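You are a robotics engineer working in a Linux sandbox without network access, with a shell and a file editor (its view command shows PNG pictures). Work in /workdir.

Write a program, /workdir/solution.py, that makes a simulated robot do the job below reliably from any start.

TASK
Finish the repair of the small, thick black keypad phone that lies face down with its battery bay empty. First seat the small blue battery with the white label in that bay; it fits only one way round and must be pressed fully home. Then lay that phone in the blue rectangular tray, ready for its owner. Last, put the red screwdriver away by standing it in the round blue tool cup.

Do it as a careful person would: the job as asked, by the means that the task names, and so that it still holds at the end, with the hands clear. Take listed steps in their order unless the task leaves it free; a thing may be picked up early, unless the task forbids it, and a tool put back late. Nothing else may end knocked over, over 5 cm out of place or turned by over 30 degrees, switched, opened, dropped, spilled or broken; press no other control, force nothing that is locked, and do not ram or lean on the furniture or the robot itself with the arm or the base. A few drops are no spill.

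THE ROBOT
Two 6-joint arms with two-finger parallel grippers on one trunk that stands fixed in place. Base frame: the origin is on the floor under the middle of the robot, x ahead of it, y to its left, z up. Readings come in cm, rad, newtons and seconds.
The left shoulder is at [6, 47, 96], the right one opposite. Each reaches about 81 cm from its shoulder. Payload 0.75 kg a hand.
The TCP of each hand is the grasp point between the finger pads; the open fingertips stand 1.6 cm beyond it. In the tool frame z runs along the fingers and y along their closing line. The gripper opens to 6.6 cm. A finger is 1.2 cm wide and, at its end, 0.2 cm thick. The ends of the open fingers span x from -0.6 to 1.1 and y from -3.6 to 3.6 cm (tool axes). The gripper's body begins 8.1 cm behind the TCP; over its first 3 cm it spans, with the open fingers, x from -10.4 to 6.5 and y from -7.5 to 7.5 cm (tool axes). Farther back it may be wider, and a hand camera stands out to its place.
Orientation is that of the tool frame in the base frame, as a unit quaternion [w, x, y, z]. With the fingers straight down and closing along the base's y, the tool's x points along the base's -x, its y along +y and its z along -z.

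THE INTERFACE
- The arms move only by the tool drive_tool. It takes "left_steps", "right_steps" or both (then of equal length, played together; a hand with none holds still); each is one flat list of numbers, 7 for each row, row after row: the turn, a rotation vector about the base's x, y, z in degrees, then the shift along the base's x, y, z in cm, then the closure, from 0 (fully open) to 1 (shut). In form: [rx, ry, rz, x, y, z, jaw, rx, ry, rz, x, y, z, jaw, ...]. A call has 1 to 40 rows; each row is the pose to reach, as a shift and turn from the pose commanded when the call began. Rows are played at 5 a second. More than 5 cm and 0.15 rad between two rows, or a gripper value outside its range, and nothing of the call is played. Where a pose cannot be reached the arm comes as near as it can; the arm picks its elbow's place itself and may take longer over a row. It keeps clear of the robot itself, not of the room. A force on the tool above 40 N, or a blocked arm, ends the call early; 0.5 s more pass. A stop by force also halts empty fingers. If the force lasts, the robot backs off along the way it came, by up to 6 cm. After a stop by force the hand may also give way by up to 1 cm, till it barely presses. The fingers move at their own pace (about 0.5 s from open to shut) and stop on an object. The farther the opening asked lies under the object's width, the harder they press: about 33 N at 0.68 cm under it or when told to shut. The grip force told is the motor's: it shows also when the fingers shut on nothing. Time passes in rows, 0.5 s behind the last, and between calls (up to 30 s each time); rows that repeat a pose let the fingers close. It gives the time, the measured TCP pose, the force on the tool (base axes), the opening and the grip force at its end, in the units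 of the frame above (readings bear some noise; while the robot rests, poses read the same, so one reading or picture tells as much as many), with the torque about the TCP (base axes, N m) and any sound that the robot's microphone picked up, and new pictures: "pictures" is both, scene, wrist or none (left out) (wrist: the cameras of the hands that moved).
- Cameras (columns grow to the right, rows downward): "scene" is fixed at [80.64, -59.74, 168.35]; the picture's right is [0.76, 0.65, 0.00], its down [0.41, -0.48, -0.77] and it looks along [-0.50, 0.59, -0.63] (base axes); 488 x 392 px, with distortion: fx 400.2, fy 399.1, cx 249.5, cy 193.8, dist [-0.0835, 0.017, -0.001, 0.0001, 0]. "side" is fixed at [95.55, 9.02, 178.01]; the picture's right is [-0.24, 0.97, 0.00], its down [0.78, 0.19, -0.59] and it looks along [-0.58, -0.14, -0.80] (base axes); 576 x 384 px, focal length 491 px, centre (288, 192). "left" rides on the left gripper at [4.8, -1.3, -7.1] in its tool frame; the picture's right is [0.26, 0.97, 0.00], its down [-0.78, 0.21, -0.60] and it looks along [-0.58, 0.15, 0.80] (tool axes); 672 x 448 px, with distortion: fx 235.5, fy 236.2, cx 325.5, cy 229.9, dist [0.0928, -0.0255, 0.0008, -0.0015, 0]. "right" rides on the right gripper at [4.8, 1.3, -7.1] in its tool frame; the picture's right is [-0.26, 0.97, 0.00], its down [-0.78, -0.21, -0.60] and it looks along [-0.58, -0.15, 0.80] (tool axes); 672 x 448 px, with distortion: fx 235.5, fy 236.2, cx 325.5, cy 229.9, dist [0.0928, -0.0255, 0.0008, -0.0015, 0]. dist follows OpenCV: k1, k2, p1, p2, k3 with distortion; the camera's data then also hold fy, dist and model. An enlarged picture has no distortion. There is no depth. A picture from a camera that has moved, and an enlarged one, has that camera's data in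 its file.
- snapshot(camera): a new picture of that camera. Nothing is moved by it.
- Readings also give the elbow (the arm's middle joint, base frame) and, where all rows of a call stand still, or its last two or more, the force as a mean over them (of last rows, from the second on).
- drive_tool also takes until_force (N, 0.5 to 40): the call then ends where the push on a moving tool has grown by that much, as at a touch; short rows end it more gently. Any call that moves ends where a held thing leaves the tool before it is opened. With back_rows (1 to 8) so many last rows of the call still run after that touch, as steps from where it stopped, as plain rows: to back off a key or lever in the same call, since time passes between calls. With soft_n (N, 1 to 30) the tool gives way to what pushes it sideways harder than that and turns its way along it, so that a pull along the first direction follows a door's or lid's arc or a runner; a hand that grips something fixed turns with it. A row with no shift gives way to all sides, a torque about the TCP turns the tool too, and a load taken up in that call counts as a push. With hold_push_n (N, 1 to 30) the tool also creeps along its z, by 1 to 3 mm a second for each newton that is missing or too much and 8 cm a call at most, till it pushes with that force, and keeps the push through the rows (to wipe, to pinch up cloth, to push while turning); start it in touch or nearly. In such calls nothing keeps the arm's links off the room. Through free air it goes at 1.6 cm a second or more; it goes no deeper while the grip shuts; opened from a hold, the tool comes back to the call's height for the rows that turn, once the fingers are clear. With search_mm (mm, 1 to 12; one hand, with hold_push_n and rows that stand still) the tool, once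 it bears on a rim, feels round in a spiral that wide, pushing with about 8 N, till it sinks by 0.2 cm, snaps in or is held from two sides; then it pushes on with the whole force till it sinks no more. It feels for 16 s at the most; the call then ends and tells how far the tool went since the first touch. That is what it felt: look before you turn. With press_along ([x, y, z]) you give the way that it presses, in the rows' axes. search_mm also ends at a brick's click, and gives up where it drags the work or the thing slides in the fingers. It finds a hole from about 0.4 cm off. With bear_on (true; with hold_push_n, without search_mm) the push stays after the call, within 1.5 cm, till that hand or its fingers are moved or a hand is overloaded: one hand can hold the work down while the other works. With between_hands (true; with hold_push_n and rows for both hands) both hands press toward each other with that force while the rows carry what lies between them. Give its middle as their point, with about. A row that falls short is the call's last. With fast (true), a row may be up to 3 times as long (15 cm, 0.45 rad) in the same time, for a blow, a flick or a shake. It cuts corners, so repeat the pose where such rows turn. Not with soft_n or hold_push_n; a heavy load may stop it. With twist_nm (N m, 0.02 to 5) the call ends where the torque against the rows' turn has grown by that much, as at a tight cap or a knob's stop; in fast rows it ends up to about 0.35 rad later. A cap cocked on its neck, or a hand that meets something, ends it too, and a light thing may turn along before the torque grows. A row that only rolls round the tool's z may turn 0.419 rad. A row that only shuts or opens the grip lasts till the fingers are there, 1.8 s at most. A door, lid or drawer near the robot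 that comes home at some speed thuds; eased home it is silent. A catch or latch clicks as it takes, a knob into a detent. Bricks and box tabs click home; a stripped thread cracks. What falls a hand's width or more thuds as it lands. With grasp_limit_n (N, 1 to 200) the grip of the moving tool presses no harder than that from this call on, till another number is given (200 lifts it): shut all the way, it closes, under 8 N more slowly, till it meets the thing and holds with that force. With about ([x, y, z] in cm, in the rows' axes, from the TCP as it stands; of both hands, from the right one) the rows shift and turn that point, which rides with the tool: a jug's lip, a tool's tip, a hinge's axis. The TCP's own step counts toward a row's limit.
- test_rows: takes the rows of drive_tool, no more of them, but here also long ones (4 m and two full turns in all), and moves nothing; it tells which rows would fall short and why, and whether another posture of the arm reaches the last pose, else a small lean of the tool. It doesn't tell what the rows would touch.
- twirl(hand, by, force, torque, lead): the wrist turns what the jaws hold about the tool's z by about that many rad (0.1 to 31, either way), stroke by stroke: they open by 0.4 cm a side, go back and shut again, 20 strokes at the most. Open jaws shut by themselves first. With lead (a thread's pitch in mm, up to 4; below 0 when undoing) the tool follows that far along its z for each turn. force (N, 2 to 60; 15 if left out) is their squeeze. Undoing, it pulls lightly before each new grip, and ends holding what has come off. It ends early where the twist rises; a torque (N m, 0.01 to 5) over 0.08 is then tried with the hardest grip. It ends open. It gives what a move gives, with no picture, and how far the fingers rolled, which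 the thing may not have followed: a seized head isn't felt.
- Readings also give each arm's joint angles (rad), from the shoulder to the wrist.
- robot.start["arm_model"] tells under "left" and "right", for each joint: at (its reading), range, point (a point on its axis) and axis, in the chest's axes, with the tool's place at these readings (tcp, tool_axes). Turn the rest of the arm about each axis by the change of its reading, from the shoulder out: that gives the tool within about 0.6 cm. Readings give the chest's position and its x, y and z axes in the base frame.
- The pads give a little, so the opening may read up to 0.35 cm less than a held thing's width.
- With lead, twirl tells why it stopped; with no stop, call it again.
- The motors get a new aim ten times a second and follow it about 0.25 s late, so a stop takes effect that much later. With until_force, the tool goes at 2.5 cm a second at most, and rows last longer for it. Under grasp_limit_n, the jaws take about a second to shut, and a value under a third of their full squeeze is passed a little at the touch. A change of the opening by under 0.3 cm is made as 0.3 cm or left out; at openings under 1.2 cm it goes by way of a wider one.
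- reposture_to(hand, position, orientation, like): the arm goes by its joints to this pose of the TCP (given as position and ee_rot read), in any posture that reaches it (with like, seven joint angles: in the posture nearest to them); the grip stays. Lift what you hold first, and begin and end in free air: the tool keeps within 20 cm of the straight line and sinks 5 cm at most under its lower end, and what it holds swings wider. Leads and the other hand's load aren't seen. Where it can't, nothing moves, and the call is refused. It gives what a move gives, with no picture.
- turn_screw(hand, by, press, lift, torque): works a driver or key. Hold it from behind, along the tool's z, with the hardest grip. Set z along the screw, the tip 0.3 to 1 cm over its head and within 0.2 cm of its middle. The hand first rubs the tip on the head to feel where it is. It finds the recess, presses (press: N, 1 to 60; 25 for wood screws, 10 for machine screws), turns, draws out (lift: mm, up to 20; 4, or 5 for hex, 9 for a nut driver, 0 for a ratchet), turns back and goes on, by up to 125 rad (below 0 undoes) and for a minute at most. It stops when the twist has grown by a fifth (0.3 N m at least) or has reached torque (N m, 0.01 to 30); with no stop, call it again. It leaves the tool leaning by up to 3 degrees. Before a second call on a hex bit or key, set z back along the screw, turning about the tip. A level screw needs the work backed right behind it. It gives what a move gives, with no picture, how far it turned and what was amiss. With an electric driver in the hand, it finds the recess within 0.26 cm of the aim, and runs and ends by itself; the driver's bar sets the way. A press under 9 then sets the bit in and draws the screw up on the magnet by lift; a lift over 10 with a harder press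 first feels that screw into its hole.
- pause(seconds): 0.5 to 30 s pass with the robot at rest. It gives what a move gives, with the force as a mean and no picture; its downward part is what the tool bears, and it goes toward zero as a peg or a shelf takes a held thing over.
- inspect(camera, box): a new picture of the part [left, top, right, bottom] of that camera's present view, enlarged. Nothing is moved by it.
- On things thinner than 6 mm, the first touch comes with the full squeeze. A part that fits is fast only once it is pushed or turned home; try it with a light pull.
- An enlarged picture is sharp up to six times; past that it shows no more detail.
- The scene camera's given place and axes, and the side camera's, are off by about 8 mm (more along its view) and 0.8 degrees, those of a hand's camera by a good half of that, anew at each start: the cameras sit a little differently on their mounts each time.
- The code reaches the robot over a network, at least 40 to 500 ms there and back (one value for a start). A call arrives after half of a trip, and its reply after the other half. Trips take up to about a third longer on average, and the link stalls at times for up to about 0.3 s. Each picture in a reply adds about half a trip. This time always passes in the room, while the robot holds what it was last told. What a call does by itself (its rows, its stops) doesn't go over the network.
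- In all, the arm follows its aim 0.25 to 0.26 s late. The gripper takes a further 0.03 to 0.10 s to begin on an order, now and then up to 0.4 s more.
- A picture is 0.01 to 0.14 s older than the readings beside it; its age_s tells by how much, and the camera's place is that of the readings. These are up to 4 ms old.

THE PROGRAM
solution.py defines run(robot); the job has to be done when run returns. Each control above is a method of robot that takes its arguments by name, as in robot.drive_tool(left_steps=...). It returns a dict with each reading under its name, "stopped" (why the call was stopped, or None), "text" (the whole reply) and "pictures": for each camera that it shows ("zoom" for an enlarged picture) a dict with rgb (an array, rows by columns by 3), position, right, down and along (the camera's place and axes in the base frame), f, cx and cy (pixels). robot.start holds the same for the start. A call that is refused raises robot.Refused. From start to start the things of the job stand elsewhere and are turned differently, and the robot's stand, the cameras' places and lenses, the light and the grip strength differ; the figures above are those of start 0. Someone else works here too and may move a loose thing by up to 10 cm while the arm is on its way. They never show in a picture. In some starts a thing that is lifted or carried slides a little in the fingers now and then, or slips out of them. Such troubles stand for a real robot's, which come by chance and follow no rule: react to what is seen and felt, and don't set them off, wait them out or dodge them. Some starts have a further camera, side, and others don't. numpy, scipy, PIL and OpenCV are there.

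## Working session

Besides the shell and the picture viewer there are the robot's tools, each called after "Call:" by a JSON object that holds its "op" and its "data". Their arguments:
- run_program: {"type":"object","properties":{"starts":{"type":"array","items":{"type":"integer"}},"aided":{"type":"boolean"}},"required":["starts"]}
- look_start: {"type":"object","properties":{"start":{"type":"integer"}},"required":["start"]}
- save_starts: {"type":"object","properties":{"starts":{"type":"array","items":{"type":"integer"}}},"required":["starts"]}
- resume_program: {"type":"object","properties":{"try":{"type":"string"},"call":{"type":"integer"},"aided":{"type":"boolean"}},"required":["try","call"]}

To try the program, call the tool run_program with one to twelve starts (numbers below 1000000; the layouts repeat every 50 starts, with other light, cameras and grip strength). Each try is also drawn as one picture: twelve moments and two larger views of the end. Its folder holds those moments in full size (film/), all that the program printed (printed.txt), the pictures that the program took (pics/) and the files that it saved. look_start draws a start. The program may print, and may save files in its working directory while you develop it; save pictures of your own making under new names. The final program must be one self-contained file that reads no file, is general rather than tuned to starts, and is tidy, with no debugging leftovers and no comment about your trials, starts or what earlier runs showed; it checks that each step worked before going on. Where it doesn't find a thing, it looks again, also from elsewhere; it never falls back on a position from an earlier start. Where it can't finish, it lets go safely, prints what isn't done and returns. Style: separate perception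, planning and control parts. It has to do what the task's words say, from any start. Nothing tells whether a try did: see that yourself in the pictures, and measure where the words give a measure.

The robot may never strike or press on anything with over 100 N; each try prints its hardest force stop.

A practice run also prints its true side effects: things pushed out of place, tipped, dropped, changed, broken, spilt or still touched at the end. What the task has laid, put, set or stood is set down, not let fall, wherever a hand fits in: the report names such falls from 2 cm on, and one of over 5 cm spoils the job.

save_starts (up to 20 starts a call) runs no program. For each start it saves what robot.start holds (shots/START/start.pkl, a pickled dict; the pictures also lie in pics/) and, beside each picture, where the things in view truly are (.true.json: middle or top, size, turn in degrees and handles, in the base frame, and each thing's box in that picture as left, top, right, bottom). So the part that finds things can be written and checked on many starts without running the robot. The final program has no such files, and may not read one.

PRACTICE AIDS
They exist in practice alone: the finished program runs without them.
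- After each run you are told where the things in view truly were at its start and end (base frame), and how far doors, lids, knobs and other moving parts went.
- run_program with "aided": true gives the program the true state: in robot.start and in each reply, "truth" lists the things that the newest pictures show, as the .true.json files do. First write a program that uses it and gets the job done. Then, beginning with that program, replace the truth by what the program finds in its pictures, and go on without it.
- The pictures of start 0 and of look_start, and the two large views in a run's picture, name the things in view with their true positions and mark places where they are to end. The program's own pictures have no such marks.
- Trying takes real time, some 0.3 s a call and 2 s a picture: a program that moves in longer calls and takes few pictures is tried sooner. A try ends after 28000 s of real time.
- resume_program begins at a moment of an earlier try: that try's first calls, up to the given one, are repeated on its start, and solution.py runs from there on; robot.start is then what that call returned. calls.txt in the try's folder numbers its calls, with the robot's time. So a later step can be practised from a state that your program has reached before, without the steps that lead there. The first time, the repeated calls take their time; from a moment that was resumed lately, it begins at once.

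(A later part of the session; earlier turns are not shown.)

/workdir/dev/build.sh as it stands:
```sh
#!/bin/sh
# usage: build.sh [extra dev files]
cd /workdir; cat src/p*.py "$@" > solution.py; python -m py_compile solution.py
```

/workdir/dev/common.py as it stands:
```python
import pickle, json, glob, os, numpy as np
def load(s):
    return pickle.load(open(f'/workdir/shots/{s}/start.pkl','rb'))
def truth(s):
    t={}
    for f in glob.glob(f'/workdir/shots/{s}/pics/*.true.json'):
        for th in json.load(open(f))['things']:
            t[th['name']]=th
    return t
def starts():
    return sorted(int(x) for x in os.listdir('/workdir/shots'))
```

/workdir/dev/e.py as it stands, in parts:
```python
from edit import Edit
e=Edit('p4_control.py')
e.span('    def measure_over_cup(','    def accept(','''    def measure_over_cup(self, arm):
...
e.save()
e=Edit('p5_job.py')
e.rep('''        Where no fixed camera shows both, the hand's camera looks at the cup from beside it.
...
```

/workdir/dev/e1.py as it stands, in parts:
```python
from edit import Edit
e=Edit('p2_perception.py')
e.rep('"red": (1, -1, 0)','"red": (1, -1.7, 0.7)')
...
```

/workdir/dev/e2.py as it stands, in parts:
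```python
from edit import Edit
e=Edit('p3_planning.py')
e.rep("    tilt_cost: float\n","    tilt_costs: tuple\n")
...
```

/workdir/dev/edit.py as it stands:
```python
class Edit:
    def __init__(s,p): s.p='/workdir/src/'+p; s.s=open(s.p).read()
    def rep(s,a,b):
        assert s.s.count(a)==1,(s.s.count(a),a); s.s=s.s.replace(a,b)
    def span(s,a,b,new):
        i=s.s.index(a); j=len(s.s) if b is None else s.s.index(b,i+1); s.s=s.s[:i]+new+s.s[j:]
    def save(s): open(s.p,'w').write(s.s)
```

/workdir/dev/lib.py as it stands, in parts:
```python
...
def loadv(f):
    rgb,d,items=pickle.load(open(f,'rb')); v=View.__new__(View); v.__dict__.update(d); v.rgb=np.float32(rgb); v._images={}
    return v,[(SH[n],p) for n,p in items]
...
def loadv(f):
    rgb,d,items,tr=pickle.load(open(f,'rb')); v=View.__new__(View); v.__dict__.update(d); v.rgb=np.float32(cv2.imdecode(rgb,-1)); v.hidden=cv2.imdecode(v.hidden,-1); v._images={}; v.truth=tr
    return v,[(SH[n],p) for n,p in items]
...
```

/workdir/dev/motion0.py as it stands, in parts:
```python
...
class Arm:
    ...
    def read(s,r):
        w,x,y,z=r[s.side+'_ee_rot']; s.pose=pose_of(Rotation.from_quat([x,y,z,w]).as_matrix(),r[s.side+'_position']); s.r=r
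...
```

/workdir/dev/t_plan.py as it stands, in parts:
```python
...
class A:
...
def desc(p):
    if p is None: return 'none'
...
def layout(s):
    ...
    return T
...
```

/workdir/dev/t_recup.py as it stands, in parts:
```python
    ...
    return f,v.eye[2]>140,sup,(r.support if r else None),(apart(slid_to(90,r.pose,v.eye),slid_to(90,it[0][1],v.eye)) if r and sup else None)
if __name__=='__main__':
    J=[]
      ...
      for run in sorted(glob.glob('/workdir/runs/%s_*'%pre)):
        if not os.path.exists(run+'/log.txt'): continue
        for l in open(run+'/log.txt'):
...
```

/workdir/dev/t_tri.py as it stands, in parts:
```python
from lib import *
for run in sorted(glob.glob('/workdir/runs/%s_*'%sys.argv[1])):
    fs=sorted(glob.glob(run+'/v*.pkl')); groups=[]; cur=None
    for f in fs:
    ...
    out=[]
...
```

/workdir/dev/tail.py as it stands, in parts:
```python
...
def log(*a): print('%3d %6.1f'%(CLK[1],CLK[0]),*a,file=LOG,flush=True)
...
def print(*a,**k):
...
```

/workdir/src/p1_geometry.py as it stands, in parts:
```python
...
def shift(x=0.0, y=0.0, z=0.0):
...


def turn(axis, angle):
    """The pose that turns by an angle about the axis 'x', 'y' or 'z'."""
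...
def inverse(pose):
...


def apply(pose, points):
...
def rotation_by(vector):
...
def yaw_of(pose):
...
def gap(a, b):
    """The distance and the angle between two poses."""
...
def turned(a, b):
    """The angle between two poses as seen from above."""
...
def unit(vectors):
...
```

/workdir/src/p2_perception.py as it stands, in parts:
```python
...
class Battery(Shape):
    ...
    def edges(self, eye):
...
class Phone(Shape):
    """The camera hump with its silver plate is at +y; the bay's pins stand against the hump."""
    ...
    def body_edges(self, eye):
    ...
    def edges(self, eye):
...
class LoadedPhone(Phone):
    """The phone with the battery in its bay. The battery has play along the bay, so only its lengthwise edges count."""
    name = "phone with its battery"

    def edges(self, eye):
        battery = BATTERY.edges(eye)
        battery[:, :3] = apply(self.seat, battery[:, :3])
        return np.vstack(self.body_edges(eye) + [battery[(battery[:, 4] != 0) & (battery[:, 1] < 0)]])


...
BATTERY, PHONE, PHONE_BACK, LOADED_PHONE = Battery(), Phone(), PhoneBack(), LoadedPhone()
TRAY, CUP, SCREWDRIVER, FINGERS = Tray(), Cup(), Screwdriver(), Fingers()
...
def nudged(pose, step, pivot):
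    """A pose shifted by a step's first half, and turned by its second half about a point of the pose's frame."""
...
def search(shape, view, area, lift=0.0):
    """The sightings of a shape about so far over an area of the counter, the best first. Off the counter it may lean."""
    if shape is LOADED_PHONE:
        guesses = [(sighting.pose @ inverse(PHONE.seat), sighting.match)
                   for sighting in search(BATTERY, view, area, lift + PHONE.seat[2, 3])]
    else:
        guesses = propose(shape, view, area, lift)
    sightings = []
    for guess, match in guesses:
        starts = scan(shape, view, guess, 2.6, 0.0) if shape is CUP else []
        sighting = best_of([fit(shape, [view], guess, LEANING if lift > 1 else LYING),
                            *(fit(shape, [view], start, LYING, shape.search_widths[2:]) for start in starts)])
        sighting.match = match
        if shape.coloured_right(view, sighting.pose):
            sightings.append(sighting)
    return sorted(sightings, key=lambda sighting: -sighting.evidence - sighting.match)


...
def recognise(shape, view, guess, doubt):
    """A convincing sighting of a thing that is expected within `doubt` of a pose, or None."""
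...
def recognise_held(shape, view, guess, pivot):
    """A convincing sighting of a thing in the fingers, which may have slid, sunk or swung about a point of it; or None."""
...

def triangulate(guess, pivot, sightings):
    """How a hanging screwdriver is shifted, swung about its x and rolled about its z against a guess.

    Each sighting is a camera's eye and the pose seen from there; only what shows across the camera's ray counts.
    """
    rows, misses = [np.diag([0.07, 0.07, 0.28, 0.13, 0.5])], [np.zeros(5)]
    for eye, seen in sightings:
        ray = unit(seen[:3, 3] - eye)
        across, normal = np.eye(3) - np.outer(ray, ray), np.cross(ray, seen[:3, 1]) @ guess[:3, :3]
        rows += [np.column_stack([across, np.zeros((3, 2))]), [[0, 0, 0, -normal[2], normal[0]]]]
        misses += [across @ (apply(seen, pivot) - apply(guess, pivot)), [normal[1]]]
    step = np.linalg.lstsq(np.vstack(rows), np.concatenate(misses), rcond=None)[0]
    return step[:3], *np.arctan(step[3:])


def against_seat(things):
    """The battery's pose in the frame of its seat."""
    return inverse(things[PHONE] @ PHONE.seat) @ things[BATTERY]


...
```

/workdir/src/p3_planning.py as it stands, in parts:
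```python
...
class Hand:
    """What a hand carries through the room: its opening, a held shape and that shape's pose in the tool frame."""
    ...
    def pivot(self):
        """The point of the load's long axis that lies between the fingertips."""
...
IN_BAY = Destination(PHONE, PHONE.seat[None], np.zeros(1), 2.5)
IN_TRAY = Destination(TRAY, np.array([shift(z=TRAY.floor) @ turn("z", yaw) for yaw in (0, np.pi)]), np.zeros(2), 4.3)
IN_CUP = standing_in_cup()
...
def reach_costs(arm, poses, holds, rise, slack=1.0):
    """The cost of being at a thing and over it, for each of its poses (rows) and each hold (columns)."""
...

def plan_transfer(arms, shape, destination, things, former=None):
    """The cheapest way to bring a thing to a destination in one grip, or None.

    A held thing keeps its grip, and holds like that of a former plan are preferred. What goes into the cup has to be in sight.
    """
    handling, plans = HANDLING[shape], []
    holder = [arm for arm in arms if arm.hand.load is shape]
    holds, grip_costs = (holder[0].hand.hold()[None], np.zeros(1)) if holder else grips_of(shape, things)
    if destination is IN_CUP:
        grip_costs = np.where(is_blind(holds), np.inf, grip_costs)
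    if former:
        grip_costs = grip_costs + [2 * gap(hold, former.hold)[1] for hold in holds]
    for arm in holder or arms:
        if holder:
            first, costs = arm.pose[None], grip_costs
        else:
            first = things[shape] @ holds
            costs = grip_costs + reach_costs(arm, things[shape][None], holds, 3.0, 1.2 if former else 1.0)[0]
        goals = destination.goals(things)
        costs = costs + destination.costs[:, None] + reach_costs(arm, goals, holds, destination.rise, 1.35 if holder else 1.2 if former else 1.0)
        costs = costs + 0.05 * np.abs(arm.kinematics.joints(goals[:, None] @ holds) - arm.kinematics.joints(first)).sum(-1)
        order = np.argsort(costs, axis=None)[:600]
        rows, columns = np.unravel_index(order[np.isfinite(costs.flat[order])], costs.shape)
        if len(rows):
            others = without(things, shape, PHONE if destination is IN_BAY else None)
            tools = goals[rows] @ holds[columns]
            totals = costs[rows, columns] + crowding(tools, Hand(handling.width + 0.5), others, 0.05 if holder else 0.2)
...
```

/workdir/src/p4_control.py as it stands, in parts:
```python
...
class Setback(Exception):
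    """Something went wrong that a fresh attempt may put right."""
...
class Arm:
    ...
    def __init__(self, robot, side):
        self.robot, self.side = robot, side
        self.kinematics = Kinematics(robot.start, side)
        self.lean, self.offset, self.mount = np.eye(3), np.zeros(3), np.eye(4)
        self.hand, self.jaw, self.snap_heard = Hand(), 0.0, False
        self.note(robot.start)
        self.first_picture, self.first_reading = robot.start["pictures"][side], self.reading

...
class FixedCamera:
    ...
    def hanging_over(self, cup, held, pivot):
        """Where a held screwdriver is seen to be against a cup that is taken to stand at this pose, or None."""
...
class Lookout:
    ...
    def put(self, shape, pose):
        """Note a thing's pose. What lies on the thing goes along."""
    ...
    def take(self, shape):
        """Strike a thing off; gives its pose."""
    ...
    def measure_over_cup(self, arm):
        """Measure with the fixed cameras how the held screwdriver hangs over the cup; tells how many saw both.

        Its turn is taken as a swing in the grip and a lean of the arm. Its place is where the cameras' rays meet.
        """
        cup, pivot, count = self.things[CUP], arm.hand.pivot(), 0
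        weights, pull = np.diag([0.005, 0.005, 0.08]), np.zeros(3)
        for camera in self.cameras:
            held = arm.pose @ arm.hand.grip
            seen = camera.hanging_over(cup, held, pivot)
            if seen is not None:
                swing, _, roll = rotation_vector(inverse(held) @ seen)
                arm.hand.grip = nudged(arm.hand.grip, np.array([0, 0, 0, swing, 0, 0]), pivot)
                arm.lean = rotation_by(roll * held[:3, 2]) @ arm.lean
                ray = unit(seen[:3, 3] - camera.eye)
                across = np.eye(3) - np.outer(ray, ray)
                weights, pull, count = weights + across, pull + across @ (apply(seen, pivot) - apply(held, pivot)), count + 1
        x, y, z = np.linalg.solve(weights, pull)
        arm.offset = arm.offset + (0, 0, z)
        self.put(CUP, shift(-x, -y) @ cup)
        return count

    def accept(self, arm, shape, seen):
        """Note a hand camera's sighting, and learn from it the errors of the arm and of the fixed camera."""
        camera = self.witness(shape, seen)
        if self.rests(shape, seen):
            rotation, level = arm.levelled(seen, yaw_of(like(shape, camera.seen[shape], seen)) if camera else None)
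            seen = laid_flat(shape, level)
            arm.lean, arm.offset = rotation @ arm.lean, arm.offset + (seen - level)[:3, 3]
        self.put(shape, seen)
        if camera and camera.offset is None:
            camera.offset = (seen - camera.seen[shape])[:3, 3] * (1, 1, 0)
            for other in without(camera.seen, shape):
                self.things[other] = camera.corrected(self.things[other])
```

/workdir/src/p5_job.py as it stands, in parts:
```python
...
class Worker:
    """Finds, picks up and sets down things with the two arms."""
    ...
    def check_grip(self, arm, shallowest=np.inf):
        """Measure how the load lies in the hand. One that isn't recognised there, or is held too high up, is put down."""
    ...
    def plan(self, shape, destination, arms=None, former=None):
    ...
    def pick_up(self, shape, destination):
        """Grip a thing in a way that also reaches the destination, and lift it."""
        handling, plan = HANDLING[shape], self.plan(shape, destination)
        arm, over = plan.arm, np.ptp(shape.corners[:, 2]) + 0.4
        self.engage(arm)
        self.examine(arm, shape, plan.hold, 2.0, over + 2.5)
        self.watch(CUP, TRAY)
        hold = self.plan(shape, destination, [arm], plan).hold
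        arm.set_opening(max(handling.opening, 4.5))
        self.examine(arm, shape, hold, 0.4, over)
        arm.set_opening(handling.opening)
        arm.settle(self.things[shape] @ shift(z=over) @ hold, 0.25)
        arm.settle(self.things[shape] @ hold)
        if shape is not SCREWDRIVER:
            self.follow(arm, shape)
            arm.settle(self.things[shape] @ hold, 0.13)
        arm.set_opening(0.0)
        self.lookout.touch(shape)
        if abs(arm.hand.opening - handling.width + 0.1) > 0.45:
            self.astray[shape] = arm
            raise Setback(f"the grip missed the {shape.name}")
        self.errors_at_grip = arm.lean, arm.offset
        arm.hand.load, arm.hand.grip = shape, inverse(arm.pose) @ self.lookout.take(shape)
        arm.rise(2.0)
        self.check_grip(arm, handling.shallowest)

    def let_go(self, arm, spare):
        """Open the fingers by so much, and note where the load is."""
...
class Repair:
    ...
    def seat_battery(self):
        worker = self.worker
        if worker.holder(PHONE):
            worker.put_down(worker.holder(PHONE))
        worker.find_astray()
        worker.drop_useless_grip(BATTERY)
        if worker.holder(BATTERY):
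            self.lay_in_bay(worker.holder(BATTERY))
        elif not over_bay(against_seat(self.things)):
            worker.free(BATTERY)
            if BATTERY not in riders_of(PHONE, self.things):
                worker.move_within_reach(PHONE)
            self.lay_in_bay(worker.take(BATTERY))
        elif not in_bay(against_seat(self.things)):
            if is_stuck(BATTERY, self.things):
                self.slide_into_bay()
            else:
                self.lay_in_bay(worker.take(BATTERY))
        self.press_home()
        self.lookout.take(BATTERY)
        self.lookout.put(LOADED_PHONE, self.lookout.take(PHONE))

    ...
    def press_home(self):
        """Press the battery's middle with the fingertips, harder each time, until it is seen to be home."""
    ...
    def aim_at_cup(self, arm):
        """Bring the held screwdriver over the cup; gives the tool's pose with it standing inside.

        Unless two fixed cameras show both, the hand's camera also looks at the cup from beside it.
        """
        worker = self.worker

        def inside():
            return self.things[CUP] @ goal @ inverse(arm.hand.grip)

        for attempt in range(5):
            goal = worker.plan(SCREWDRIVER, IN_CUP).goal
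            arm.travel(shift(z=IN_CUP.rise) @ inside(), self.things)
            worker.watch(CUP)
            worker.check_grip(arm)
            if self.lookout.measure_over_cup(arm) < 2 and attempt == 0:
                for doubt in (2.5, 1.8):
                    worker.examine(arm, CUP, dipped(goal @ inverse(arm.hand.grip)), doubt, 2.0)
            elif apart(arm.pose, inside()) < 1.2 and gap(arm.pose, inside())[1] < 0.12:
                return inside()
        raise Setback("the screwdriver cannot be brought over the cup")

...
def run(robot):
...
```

```bash
cd /workdir/dev; python - <<'E'
from edit import Edit
e=Edit('p2_perception.py')
e.span('def triangulate(','def against_seat(','''def triangulate(guess, pivot, sightings):
    """How a hanging screwdriver is shifted, swung about its x and rolled about its z against a guess.

    Each sighting is a camera's eye and the pose seen from there. What shows across the camera's ray counts most.
    """
    rows, misses = [np.diag([0.07, 0.07, 0.28, 0.13, 0.5])], [np.zeros(5)]
    for eye, seen in sightings:
        ray, axis = unit(seen[:3, 3] - eye), seen[:3, 1]
        across, sideways = np.eye(3) - np.outer(ray, ray), np.cross(ray, axis)
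        rows.append(np.column_stack([across, np.zeros((3, 2))]))
        misses.append(across @ (apply(seen, pivot) - apply(guess, pivot)))
        for x, y, z in np.array([sideways, 0.25 * np.cross(sideways, axis)]) @ guess[:3, :3]:
            rows.append([[0, 0, 0, -z, x]])
            misses.append([y])
    step = np.linalg.lstsq(np.vstack(rows), np.concatenate(misses), rcond=None)[0]
    return step[:3], *np.arctan(step[3:])


''')
e.save()
e=Edit('p4_control.py')
e.span('        cup, pivot, count = self.things[CUP]','    def accept(','''        cup, held, pivot = self.things[CUP], arm.pose @ arm.hand.grip, arm.hand.pivot()
        sightings = [(camera.eye, camera.hanging_over(cup, held, pivot)) for camera in self.cameras]
        sightings = [(eye, seen) for eye, seen in sightings if seen is not None]
        (x, y, z), swing, roll = triangulate(held, pivot, sightings)
        arm.hand.grip = nudged(arm.hand.grip, np.array([0, 0, 0, swing, 0, 0]), pivot)
        arm.lean, arm.offset = rotation_by(roll * held[:3, 2]) @ arm.lean, arm.offset + (0, 0, z)
        self.put(CUP, shift(-x, -y) @ cup)
        return len(sightings)

''')
e.rep("Its turn is taken as a swing in the grip and a lean of the arm. Its place is where the cameras' rays meet.","Its turn is taken as a swing in the grip and a lean of the arm, its level shift as an error in the cup's place.")
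e.save()
e=Edit('p5_job.py')
e.rep("gap(arm.pose, inside())[1] < 0.12:","gap(arm.pose, inside())[1] < 0.12 + 0.02 * attempt:")
e.save()
E
python t_tri.py 041 | grep "39[19]\|385"
cat > t_seat.py <<'E'
from lib import *
import re
from multiprocessing import Pool
def edges_all(self,eye):
    battery = BATTERY.edges(eye)
    battery[:, :3] = apply(self.seat, battery[:, :3]); battery[:,3:6]=battery[:,3:6]@self.seat[:3,:3].T
    return np.vstack(self.body_edges(eye) + [battery[battery[:,1]<1.0]])
old=LoadedPhone.edges
def one(run):
    txt=open(run+'/log.txt').read().split('\n'); B=[l for l in txt if ' BAY True' in l]
    if not B: return []
    b=[float(x) for x in B[-1].split('[')[1].strip(']\n').split()]; out=[]
    for l in txt:
        m=re.search(r'(v\d+_(?:Loaded|held)\w*)(?: doubt ([\d.]+))?',l)
        if not m or not os.path.exists(run+'/'+m[1]+'.pkl'): continue
        v,it=loadv(run+'/'+m[1]+'.pkl')
        if it[0][0] is not LOADED_PHONE: continue
        res=[]
        for mode in (0,1,2):
            LOADED_PHONE.seat=PHONE.seat if mode==0 else PHONE.seat@shift(b[0],b[1])@turn('z',np.radians(b[5]))
            LoadedPhone.edges=old if mode<2 else edges_all
            r=recognise(LOADED_PHONE,v,it[1][1],float(m[2])) if m[2] else recognise_held(LOADED_PHONE,v,it[1][1],np.array([0,-1.,0]))
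            res.append((r.support,r.seen,r.support-0.7-0.3*min(float(m[2] or 1),1)*max(0.8-r.seen,0)) if r else (np.nan,)*3)
        out.append((run[14:]+'/'+m[1],b[5],res))
    return out
if __name__=='__main__':
    cv2.setNumThreads(1)
    with Pool(2) as p: O=sum(p.map(one,sum([sorted(glob.glob('/workdir/runs/%s_*'%a)) for a in sys.argv[1:]],[])),[])
    X=np.array([o[2] for o in O]); print(len(O),'fails',np.isnan(X[:,:,0]).sum(0))
    for k,n in enumerate(('sup','seen','margin')): print(n,np.nanpercentile(X[:,:,k],[1,5,25,50],axis=0).T.round(2).tolist())
    for o,x in zip(O,X):
        if np.isnan(x[:,0]).any() and not np.isnan(x[:,0]).all() and '386' not in o[0]: print(o[0],o[1],x[:,0])
E
time python t_seat.py 041 035 034 032
```

```text
t385 1 swing -3.6 roll 0.3 axis guess [-2.98  8.53] old [-1.18  3.13] new [-2.12  5.06] 
t385 1 swing 0.3 roll -0.8 axis guess [-4.21  8.14] old [-1.73  7.82] new [-3.71  8.77] 
t391 1 swing -5.4 roll -0.3 axis guess [-7.3  10.32] old [-3.51  6.63] new [-4.4   5.89] 
t391 2 swing 1.2 roll -1.1 axis guess [-3.97  7.5 ] old [-1.72 17.93] new [-3.65  9.09] 
t391 1 swing -2.0 roll 0.6 axis guess [-8.43 12.7 ] old [-11.61   6.9 ] new [-7.99 10.72] 
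t391 2 swing 0.7 roll -0.7 axis guess [-3.31  7.4 ] old [-1.46 16.09] new [-3.05  8.3 ] 
t391 1 swing -0.2 roll 0.8 axis guess [-4.37  7.59] old [-8.71  2.36] new [-4.95  6.97] 
t391 2 swing -0.8 roll -1.0 axis guess [-5.31  8.46] old [-2.33 16.66] new [-4.07  8.24] 
t391 1 swing -3.0 roll 0.6 axis guess [-9.03 14.29] old [-11.81   7.66] new [-8.11 11.51] 
t391 2 swing 0.7 roll -0.4 axis guess [-3.33  7.38] old [-2.1  15.34] new [-3.34  8.16] 
t391 1 swing 0.1 roll 0.8 axis guess [-4.6   7.71] old [-8.92  3.07] new [-5.31  7.4 ] 
t391 2 swing 1.3 roll -0.7 axis guess [-3.46  6.81] old [-1.8  16.55] new [-3.47  8.33] 
t391 1 swing -11.5 roll -0.5 axis guess [-8.74 11.05] old [-1.33  2.3 ] new [-2.33  1.68] 
t391 2 swing -7.7 roll -0.8 axis guess [-9.17 16.07] old [-4.24 11.36] new [-4.83 10.04] 
t399 1 swing -3.1 roll 0.2 axis guess [ -5.1  -10.54] old [ 0.33 -5.43] new [-3.86 -7.75] 
t399 1 swing -5.0 roll 0.1 axis guess [ -6.81 -12.07] old [ 0.36 -5.66] new [-4.29 -7.89] 
t399 1 swing -7.2 roll -0.7 axis guess [ -8.27 -14.71] old [-4.96 -6.84] new [-5.39 -8.35] 
462 fails [40  4 12]
sup [[0.74, 0.8, 0.88, 0.94], [0.77, 0.86, 0.92, 0.96], [0.73, 0.77, 0.84, 0.91]]
seen [[0.44, 0.68, 0.85, 0.93], [0.36, 0.39, 0.8, 0.92], [0.5, 0.52, 0.86, 0.93]]
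margin [[0.01, 0.08, 0.18, 0.24], [0.05, 0.13, 0.2, 0.24], [0.02, 0.07, 0.13, 0.19]]
035_start211/v035_Loaded -0.57 [0.72 0.72  nan]
035_start261/v039_Loaded 0.24 [0.71 0.7   nan]
034_start199/v059_held -0.16 [0.91 0.9   nan]
034_start199/v061_held -0.16 [0.84 0.86  nan]
034_start201/v051_held_FAIL -2.46 [ nan 0.86 0.88]
034_start201/v052_held_FAIL -2.46 [ nan 0.86 0.87]
034_start211/v035_Loaded -0.04 [0.75 0.75  nan]
032_start178/v031_held -0.08 [0.89 0.9   nan]
032_start178/v033_held -0.08 [0.9 0.9 nan]
032_start178/v035_held -0.08 [0.86 0.86  nan]
real	6m14.981s
user	11m34.594s
sys	0m10.503s
```

```bash
cd /workdir/dev; python - <<'E'
from edit import Edit
e=Edit('p2_perception.py')
e.rep('''    name = "phone with its battery"

    def edges(self, eye):''','''    name = "phone with its battery"

    def note_battery(self, offset):
        """Note the battery's pose against its seat: it may come home a little turned."""
        self.seat = Phone.seat @ turn("z", yaw_of(offset))

    def edges(self, eye):''')
e.rep('''        guesses = [(sighting.pose @ inverse(PHONE.seat), sighting.match)
                   for sighting in search(BATTERY, view, area, lift + PHONE.seat[2, 3])]''','''        guesses = [(sighting.pose @ inverse(shape.seat), sighting.match)
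                   for sighting in search(BATTERY, view, area, lift + shape.seat[2, 3])]''')
e.save()
e=Edit('p3_planning.py')
e.rep('''def plan_transfer(arms,''','''def wariness(arm, shape, holds):
    """The cost of holds for being like one with which an arm has more than once failed to lift a thing."""
    failures = sum(np.linalg.norm((holds - hold) * (4, 4, 4, 1), axis=(1, 2)) < 1 for thing, hold in arm.failed_holds if thing is shape)
    return 2.0 * np.maximum(failures - 1, 0)


def plan_transfer(arms,''')
e.rep('''            costs = grip_costs + reach_costs(arm, things[shape][None], holds, 3.0, 1.2 if former else 1.0)[0]
''','''            costs = grip_costs + wariness(arm, shape, holds) + reach_costs(arm, things[shape][None], holds, 3.0, 1.2 if former else 1.0)[0]
''')
e.save()
e=Edit('p4_control.py')
e.rep('''        self.hand, self.jaw, self.snap_heard = Hand(), 0.0, False
''','''        self.hand, self.jaw, self.snap_heard, self.failed_holds = Hand(), 0.0, False, []
''')
e.save()
e=Edit('p5_job.py')
e.rep('''        """Grip a thing in a way that also reaches the destination, and lift it."""''','''        """Grip a thing in a way that also reaches the destination, and lift it. Until then the hold counts as failed."""''')
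e.rep('''        hold = self.plan(shape, destination, [arm], plan).hold
''','''        hold = self.plan(shape, destination, [arm], plan).hold
        arm.failed_holds.append((shape, hold))
''')
e.rep('''        self.check_grip(arm, handling.shallowest)
''','''        self.check_grip(arm, handling.shallowest)
        arm.failed_holds.pop()
''')
e.rep('''        self.press_home()
        self.lookout.take(BATTERY)''','''        self.press_home()
        LOADED_PHONE.note_battery(against_seat(self.things))
        self.lookout.take(BATTERY)''')
e.save()
E
cat t_plan.py | head -40
```

```text
from lib import *
from common import *
class A:
    def __init__(s,start,side): s.side=side; s.kinematics=Kinematics(start,side); s.hand=Hand()
    def strain(s,p,slack=1.0): return s.kinematics.strain(p,slack)
def desc(p):
    if p is None: return 'none'
    h=p.hold; tip=apply(h,FINGERTIP); tilt=-np.degrees(np.arcsin(h[2,0]))
    return '%s %.1f y%.1f t%.0f'%(p.arm.side[0],p.cost,tip[1],tilt)
def layout(s):
    t=truth(s); T={sh:true_pose(t,sh) for sh in (BATTERY,PHONE,TRAY,CUP,SCREWDRIVER)}
    if T[BATTERY] is None: T[BATTERY]=flat_pose(49,-13,-np.pi/2)
    return T
if __name__=='__main__':
  d=load(0); arms=[A(d,x) for x in ('left','right')]
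  for s in range(int(sys.argv[1]),int(sys.argv[2])):
    T=layout(s); t0=time.time()
    ground=Ground(T)
    out='%d: '%s
    direct=onward_cost(arms,PHONE,T); spot,c=plan_detour(arms,PHONE,T,ground)
    out+='direct %.1f detour %.1f '%(direct,c)
    if c+1<direct:
        out+='[%s to (%.0f,%.0f,%.0f)] '%(desc(plan_transfer(arms,PHONE,on_counter(spot),T)),*spot[:2,3],np.degrees(yaw_of(spot))); T[PHONE]=spot
    out+='bat[%s] pho[%s] '%(desc(plan_transfer(arms,BATTERY,IN_BAY,T)),desc(plan_transfer(arms,PHONE,IN_TRAY,T)))
    T=without(T,PHONE,BATTERY)
    direct=onward_cost(arms,SCREWDRIVER,T); spot,c=plan_detour(arms,SCREWDRIVER,T,ground)
    out+='| direct %.1f detour %.1f '%(direct,c)
    if c+1.5<direct:
        out+='[%s to (%.0f,%.0f,%.0f)] '%(desc(plan_transfer(arms,SCREWDRIVER,on_counter(spot),T)),*spot[:2,3],np.degrees(yaw_of(spot))); T[SCREWDRIVER]=spot
    p=plan_transfer(arms,SCREWDRIVER,IN_CUP,T)
    out+='scr[%s]'%desc(p)
    if p: out+=' tool %.0f'%np.degrees(np.arccos(-(p.goal@p.hold)[2,2]))
    print(out,'%.0fs'%(time.time()-t0),flush=True)
```

```bash
cd /workdir/dev; sed -i 's/s.hand=Hand()$/s.hand=Hand(); s.failed_holds=[]/' t_plan.py; cat > t_wary.py <<'E'
from t_plan import *
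d=load(0)
for s in (36,1,0,7):
    T=layout(s); arms=[A(d,x) for x in ('left','right')]
    for sh,dest in ((BATTERY,IN_BAY),(PHONE,IN_TRAY),(SCREWDRIVER,IN_CUP)):
        out=[]
        for k in range(7):
            p=plan_transfer(arms,sh,dest,T); out.append(desc(p))
            if p is None: break
            p.arm.failed_holds.append((sh,p.hold))
        print(s,sh.name,' | '.join(out))
E
python t_wary.py
cat > faulty.py <<'E'

_FAULTS={}
_examine=Worker.examine
def _faulty(s,arm,shape,work,doubt,lowest):
    _examine(s,arm,shape,work,doubt,lowest)
    if doubt==0.4 and _FAULTS.setdefault(shape,0)<2:
        _FAULTS[shape]+=1
        raise Setback('injected %d'%_FAULTS[shape])
Worker.examine=_faulty
E
cd ..; dev/build.sh dev/tail.py dev/halfside.py dev/faulty.py; cat dev/halfside.py
```

```text
36 battery r 4.0 y0.0 t-24 | r 4.0 y0.0 t-24 | r 4.4 y0.0 t30 | r 4.4 y0.0 t30 | r 4.5 y1.3 t24 | r 4.5 y1.3 t24 | r 4.5 y1.3 t-24
36 phone none
36 screwdriver l 4.4 y-4.4 t6 | l 4.4 y-4.4 t6 | l 4.7 y-4.4 t-6 | l 4.7 y-4.4 t-6 | l 6.0 y-4.4 t6 | l 6.0 y-4.4 t6 | none
1 battery r 0.5 y0.0 t0 | r 0.5 y0.0 t0 | r 0.7 y0.0 t-12 | r 0.7 y0.0 t-12 | r 0.9 y0.0 t12 | r 0.9 y0.0 t12 | r 1.1 y1.3 t0
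1 phone r 7.2 y-0.2 t30 | r 7.2 y-0.2 t30 | r 7.4 y-1.5 t24 | r 7.4 y-1.5 t24 | r 8.4 y-0.2 t30 | r 8.4 y-0.2 t30 | r 8.7 y-3.0 t24
1 screwdriver r 4.8 y-4.4 t-6 | r 4.8 y-4.4 t-6 | r 5.2 y-4.4 t6 | r 5.2 y-4.4 t6 | r 6.3 y-4.4 t6 | r 6.3 y-4.4 t6 | none
0 battery r 0.4 y0.0 t6 | r 0.4 y0.0 t6 | r 0.9 y0.0 t18 | r 0.9 y0.0 t18 | r 1.0 y-1.3 t6 | r 1.0 y-1.3 t6 | r 1.2 y1.3 t12
0 phone l 2.3 y-0.2 t-12 | l 2.3 y-0.2 t-12 | l 3.1 y-0.2 t12 | l 3.1 y-0.2 t12 | l 3.4 y-1.5 t-12 | l 3.4 y-1.5 t-12 | l 3.5 y-0.2 t-24
0 screwdriver l 1.7 y-3.8 t-12 | l 1.7 y-3.8 t-12 | l 2.0 y-4.4 t-24 | l 2.0 y-4.4 t-24 | l 2.7 y-2.8 t-24 | l 2.7 y-2.8 t-24 | l 2.8 y-4.4 t0
7 battery r 0.4 y0.0 t0 | r 0.4 y0.0 t0 | r 0.4 y0.0 t0 | r 0.4 y0.0 t0 | r 0.6 y0.0 t-12 | r 0.6 y0.0 t-12 | r 0.7 y0.0 t-12
7 phone l 3.9 y-0.2 t-24 | l 3.9 y-0.2 t-24 | l 4.3 y-1.5 t-24 | l 4.3 y-1.5 t-24 | l 4.3 y-3.0 t-18 | l 4.3 y-3.0 t-18 | l 5.4 y-3.0 t18
7 screwdriver l 2.9 y-4.4 t-30 | l 2.9 y-4.4 t-30 | l 4.3 y-3.8 t-18 | l 4.3 y-3.8 t-18 | l 4.7 y-4.4 t-6 | l 4.7 y-4.4 t-6 | l 4.8 y-4.4 t-29

_init=Lookout.__init__
def _init2(s,robot,arms):
    _init(s,robot,arms)
    if int(np.asarray(robot.start['pictures']['scene']['rgb']).sum())%5<2: s.cameras=s.cameras[1:]; log('>>> NO SIDE')
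Lookout.__init__=_init2
```

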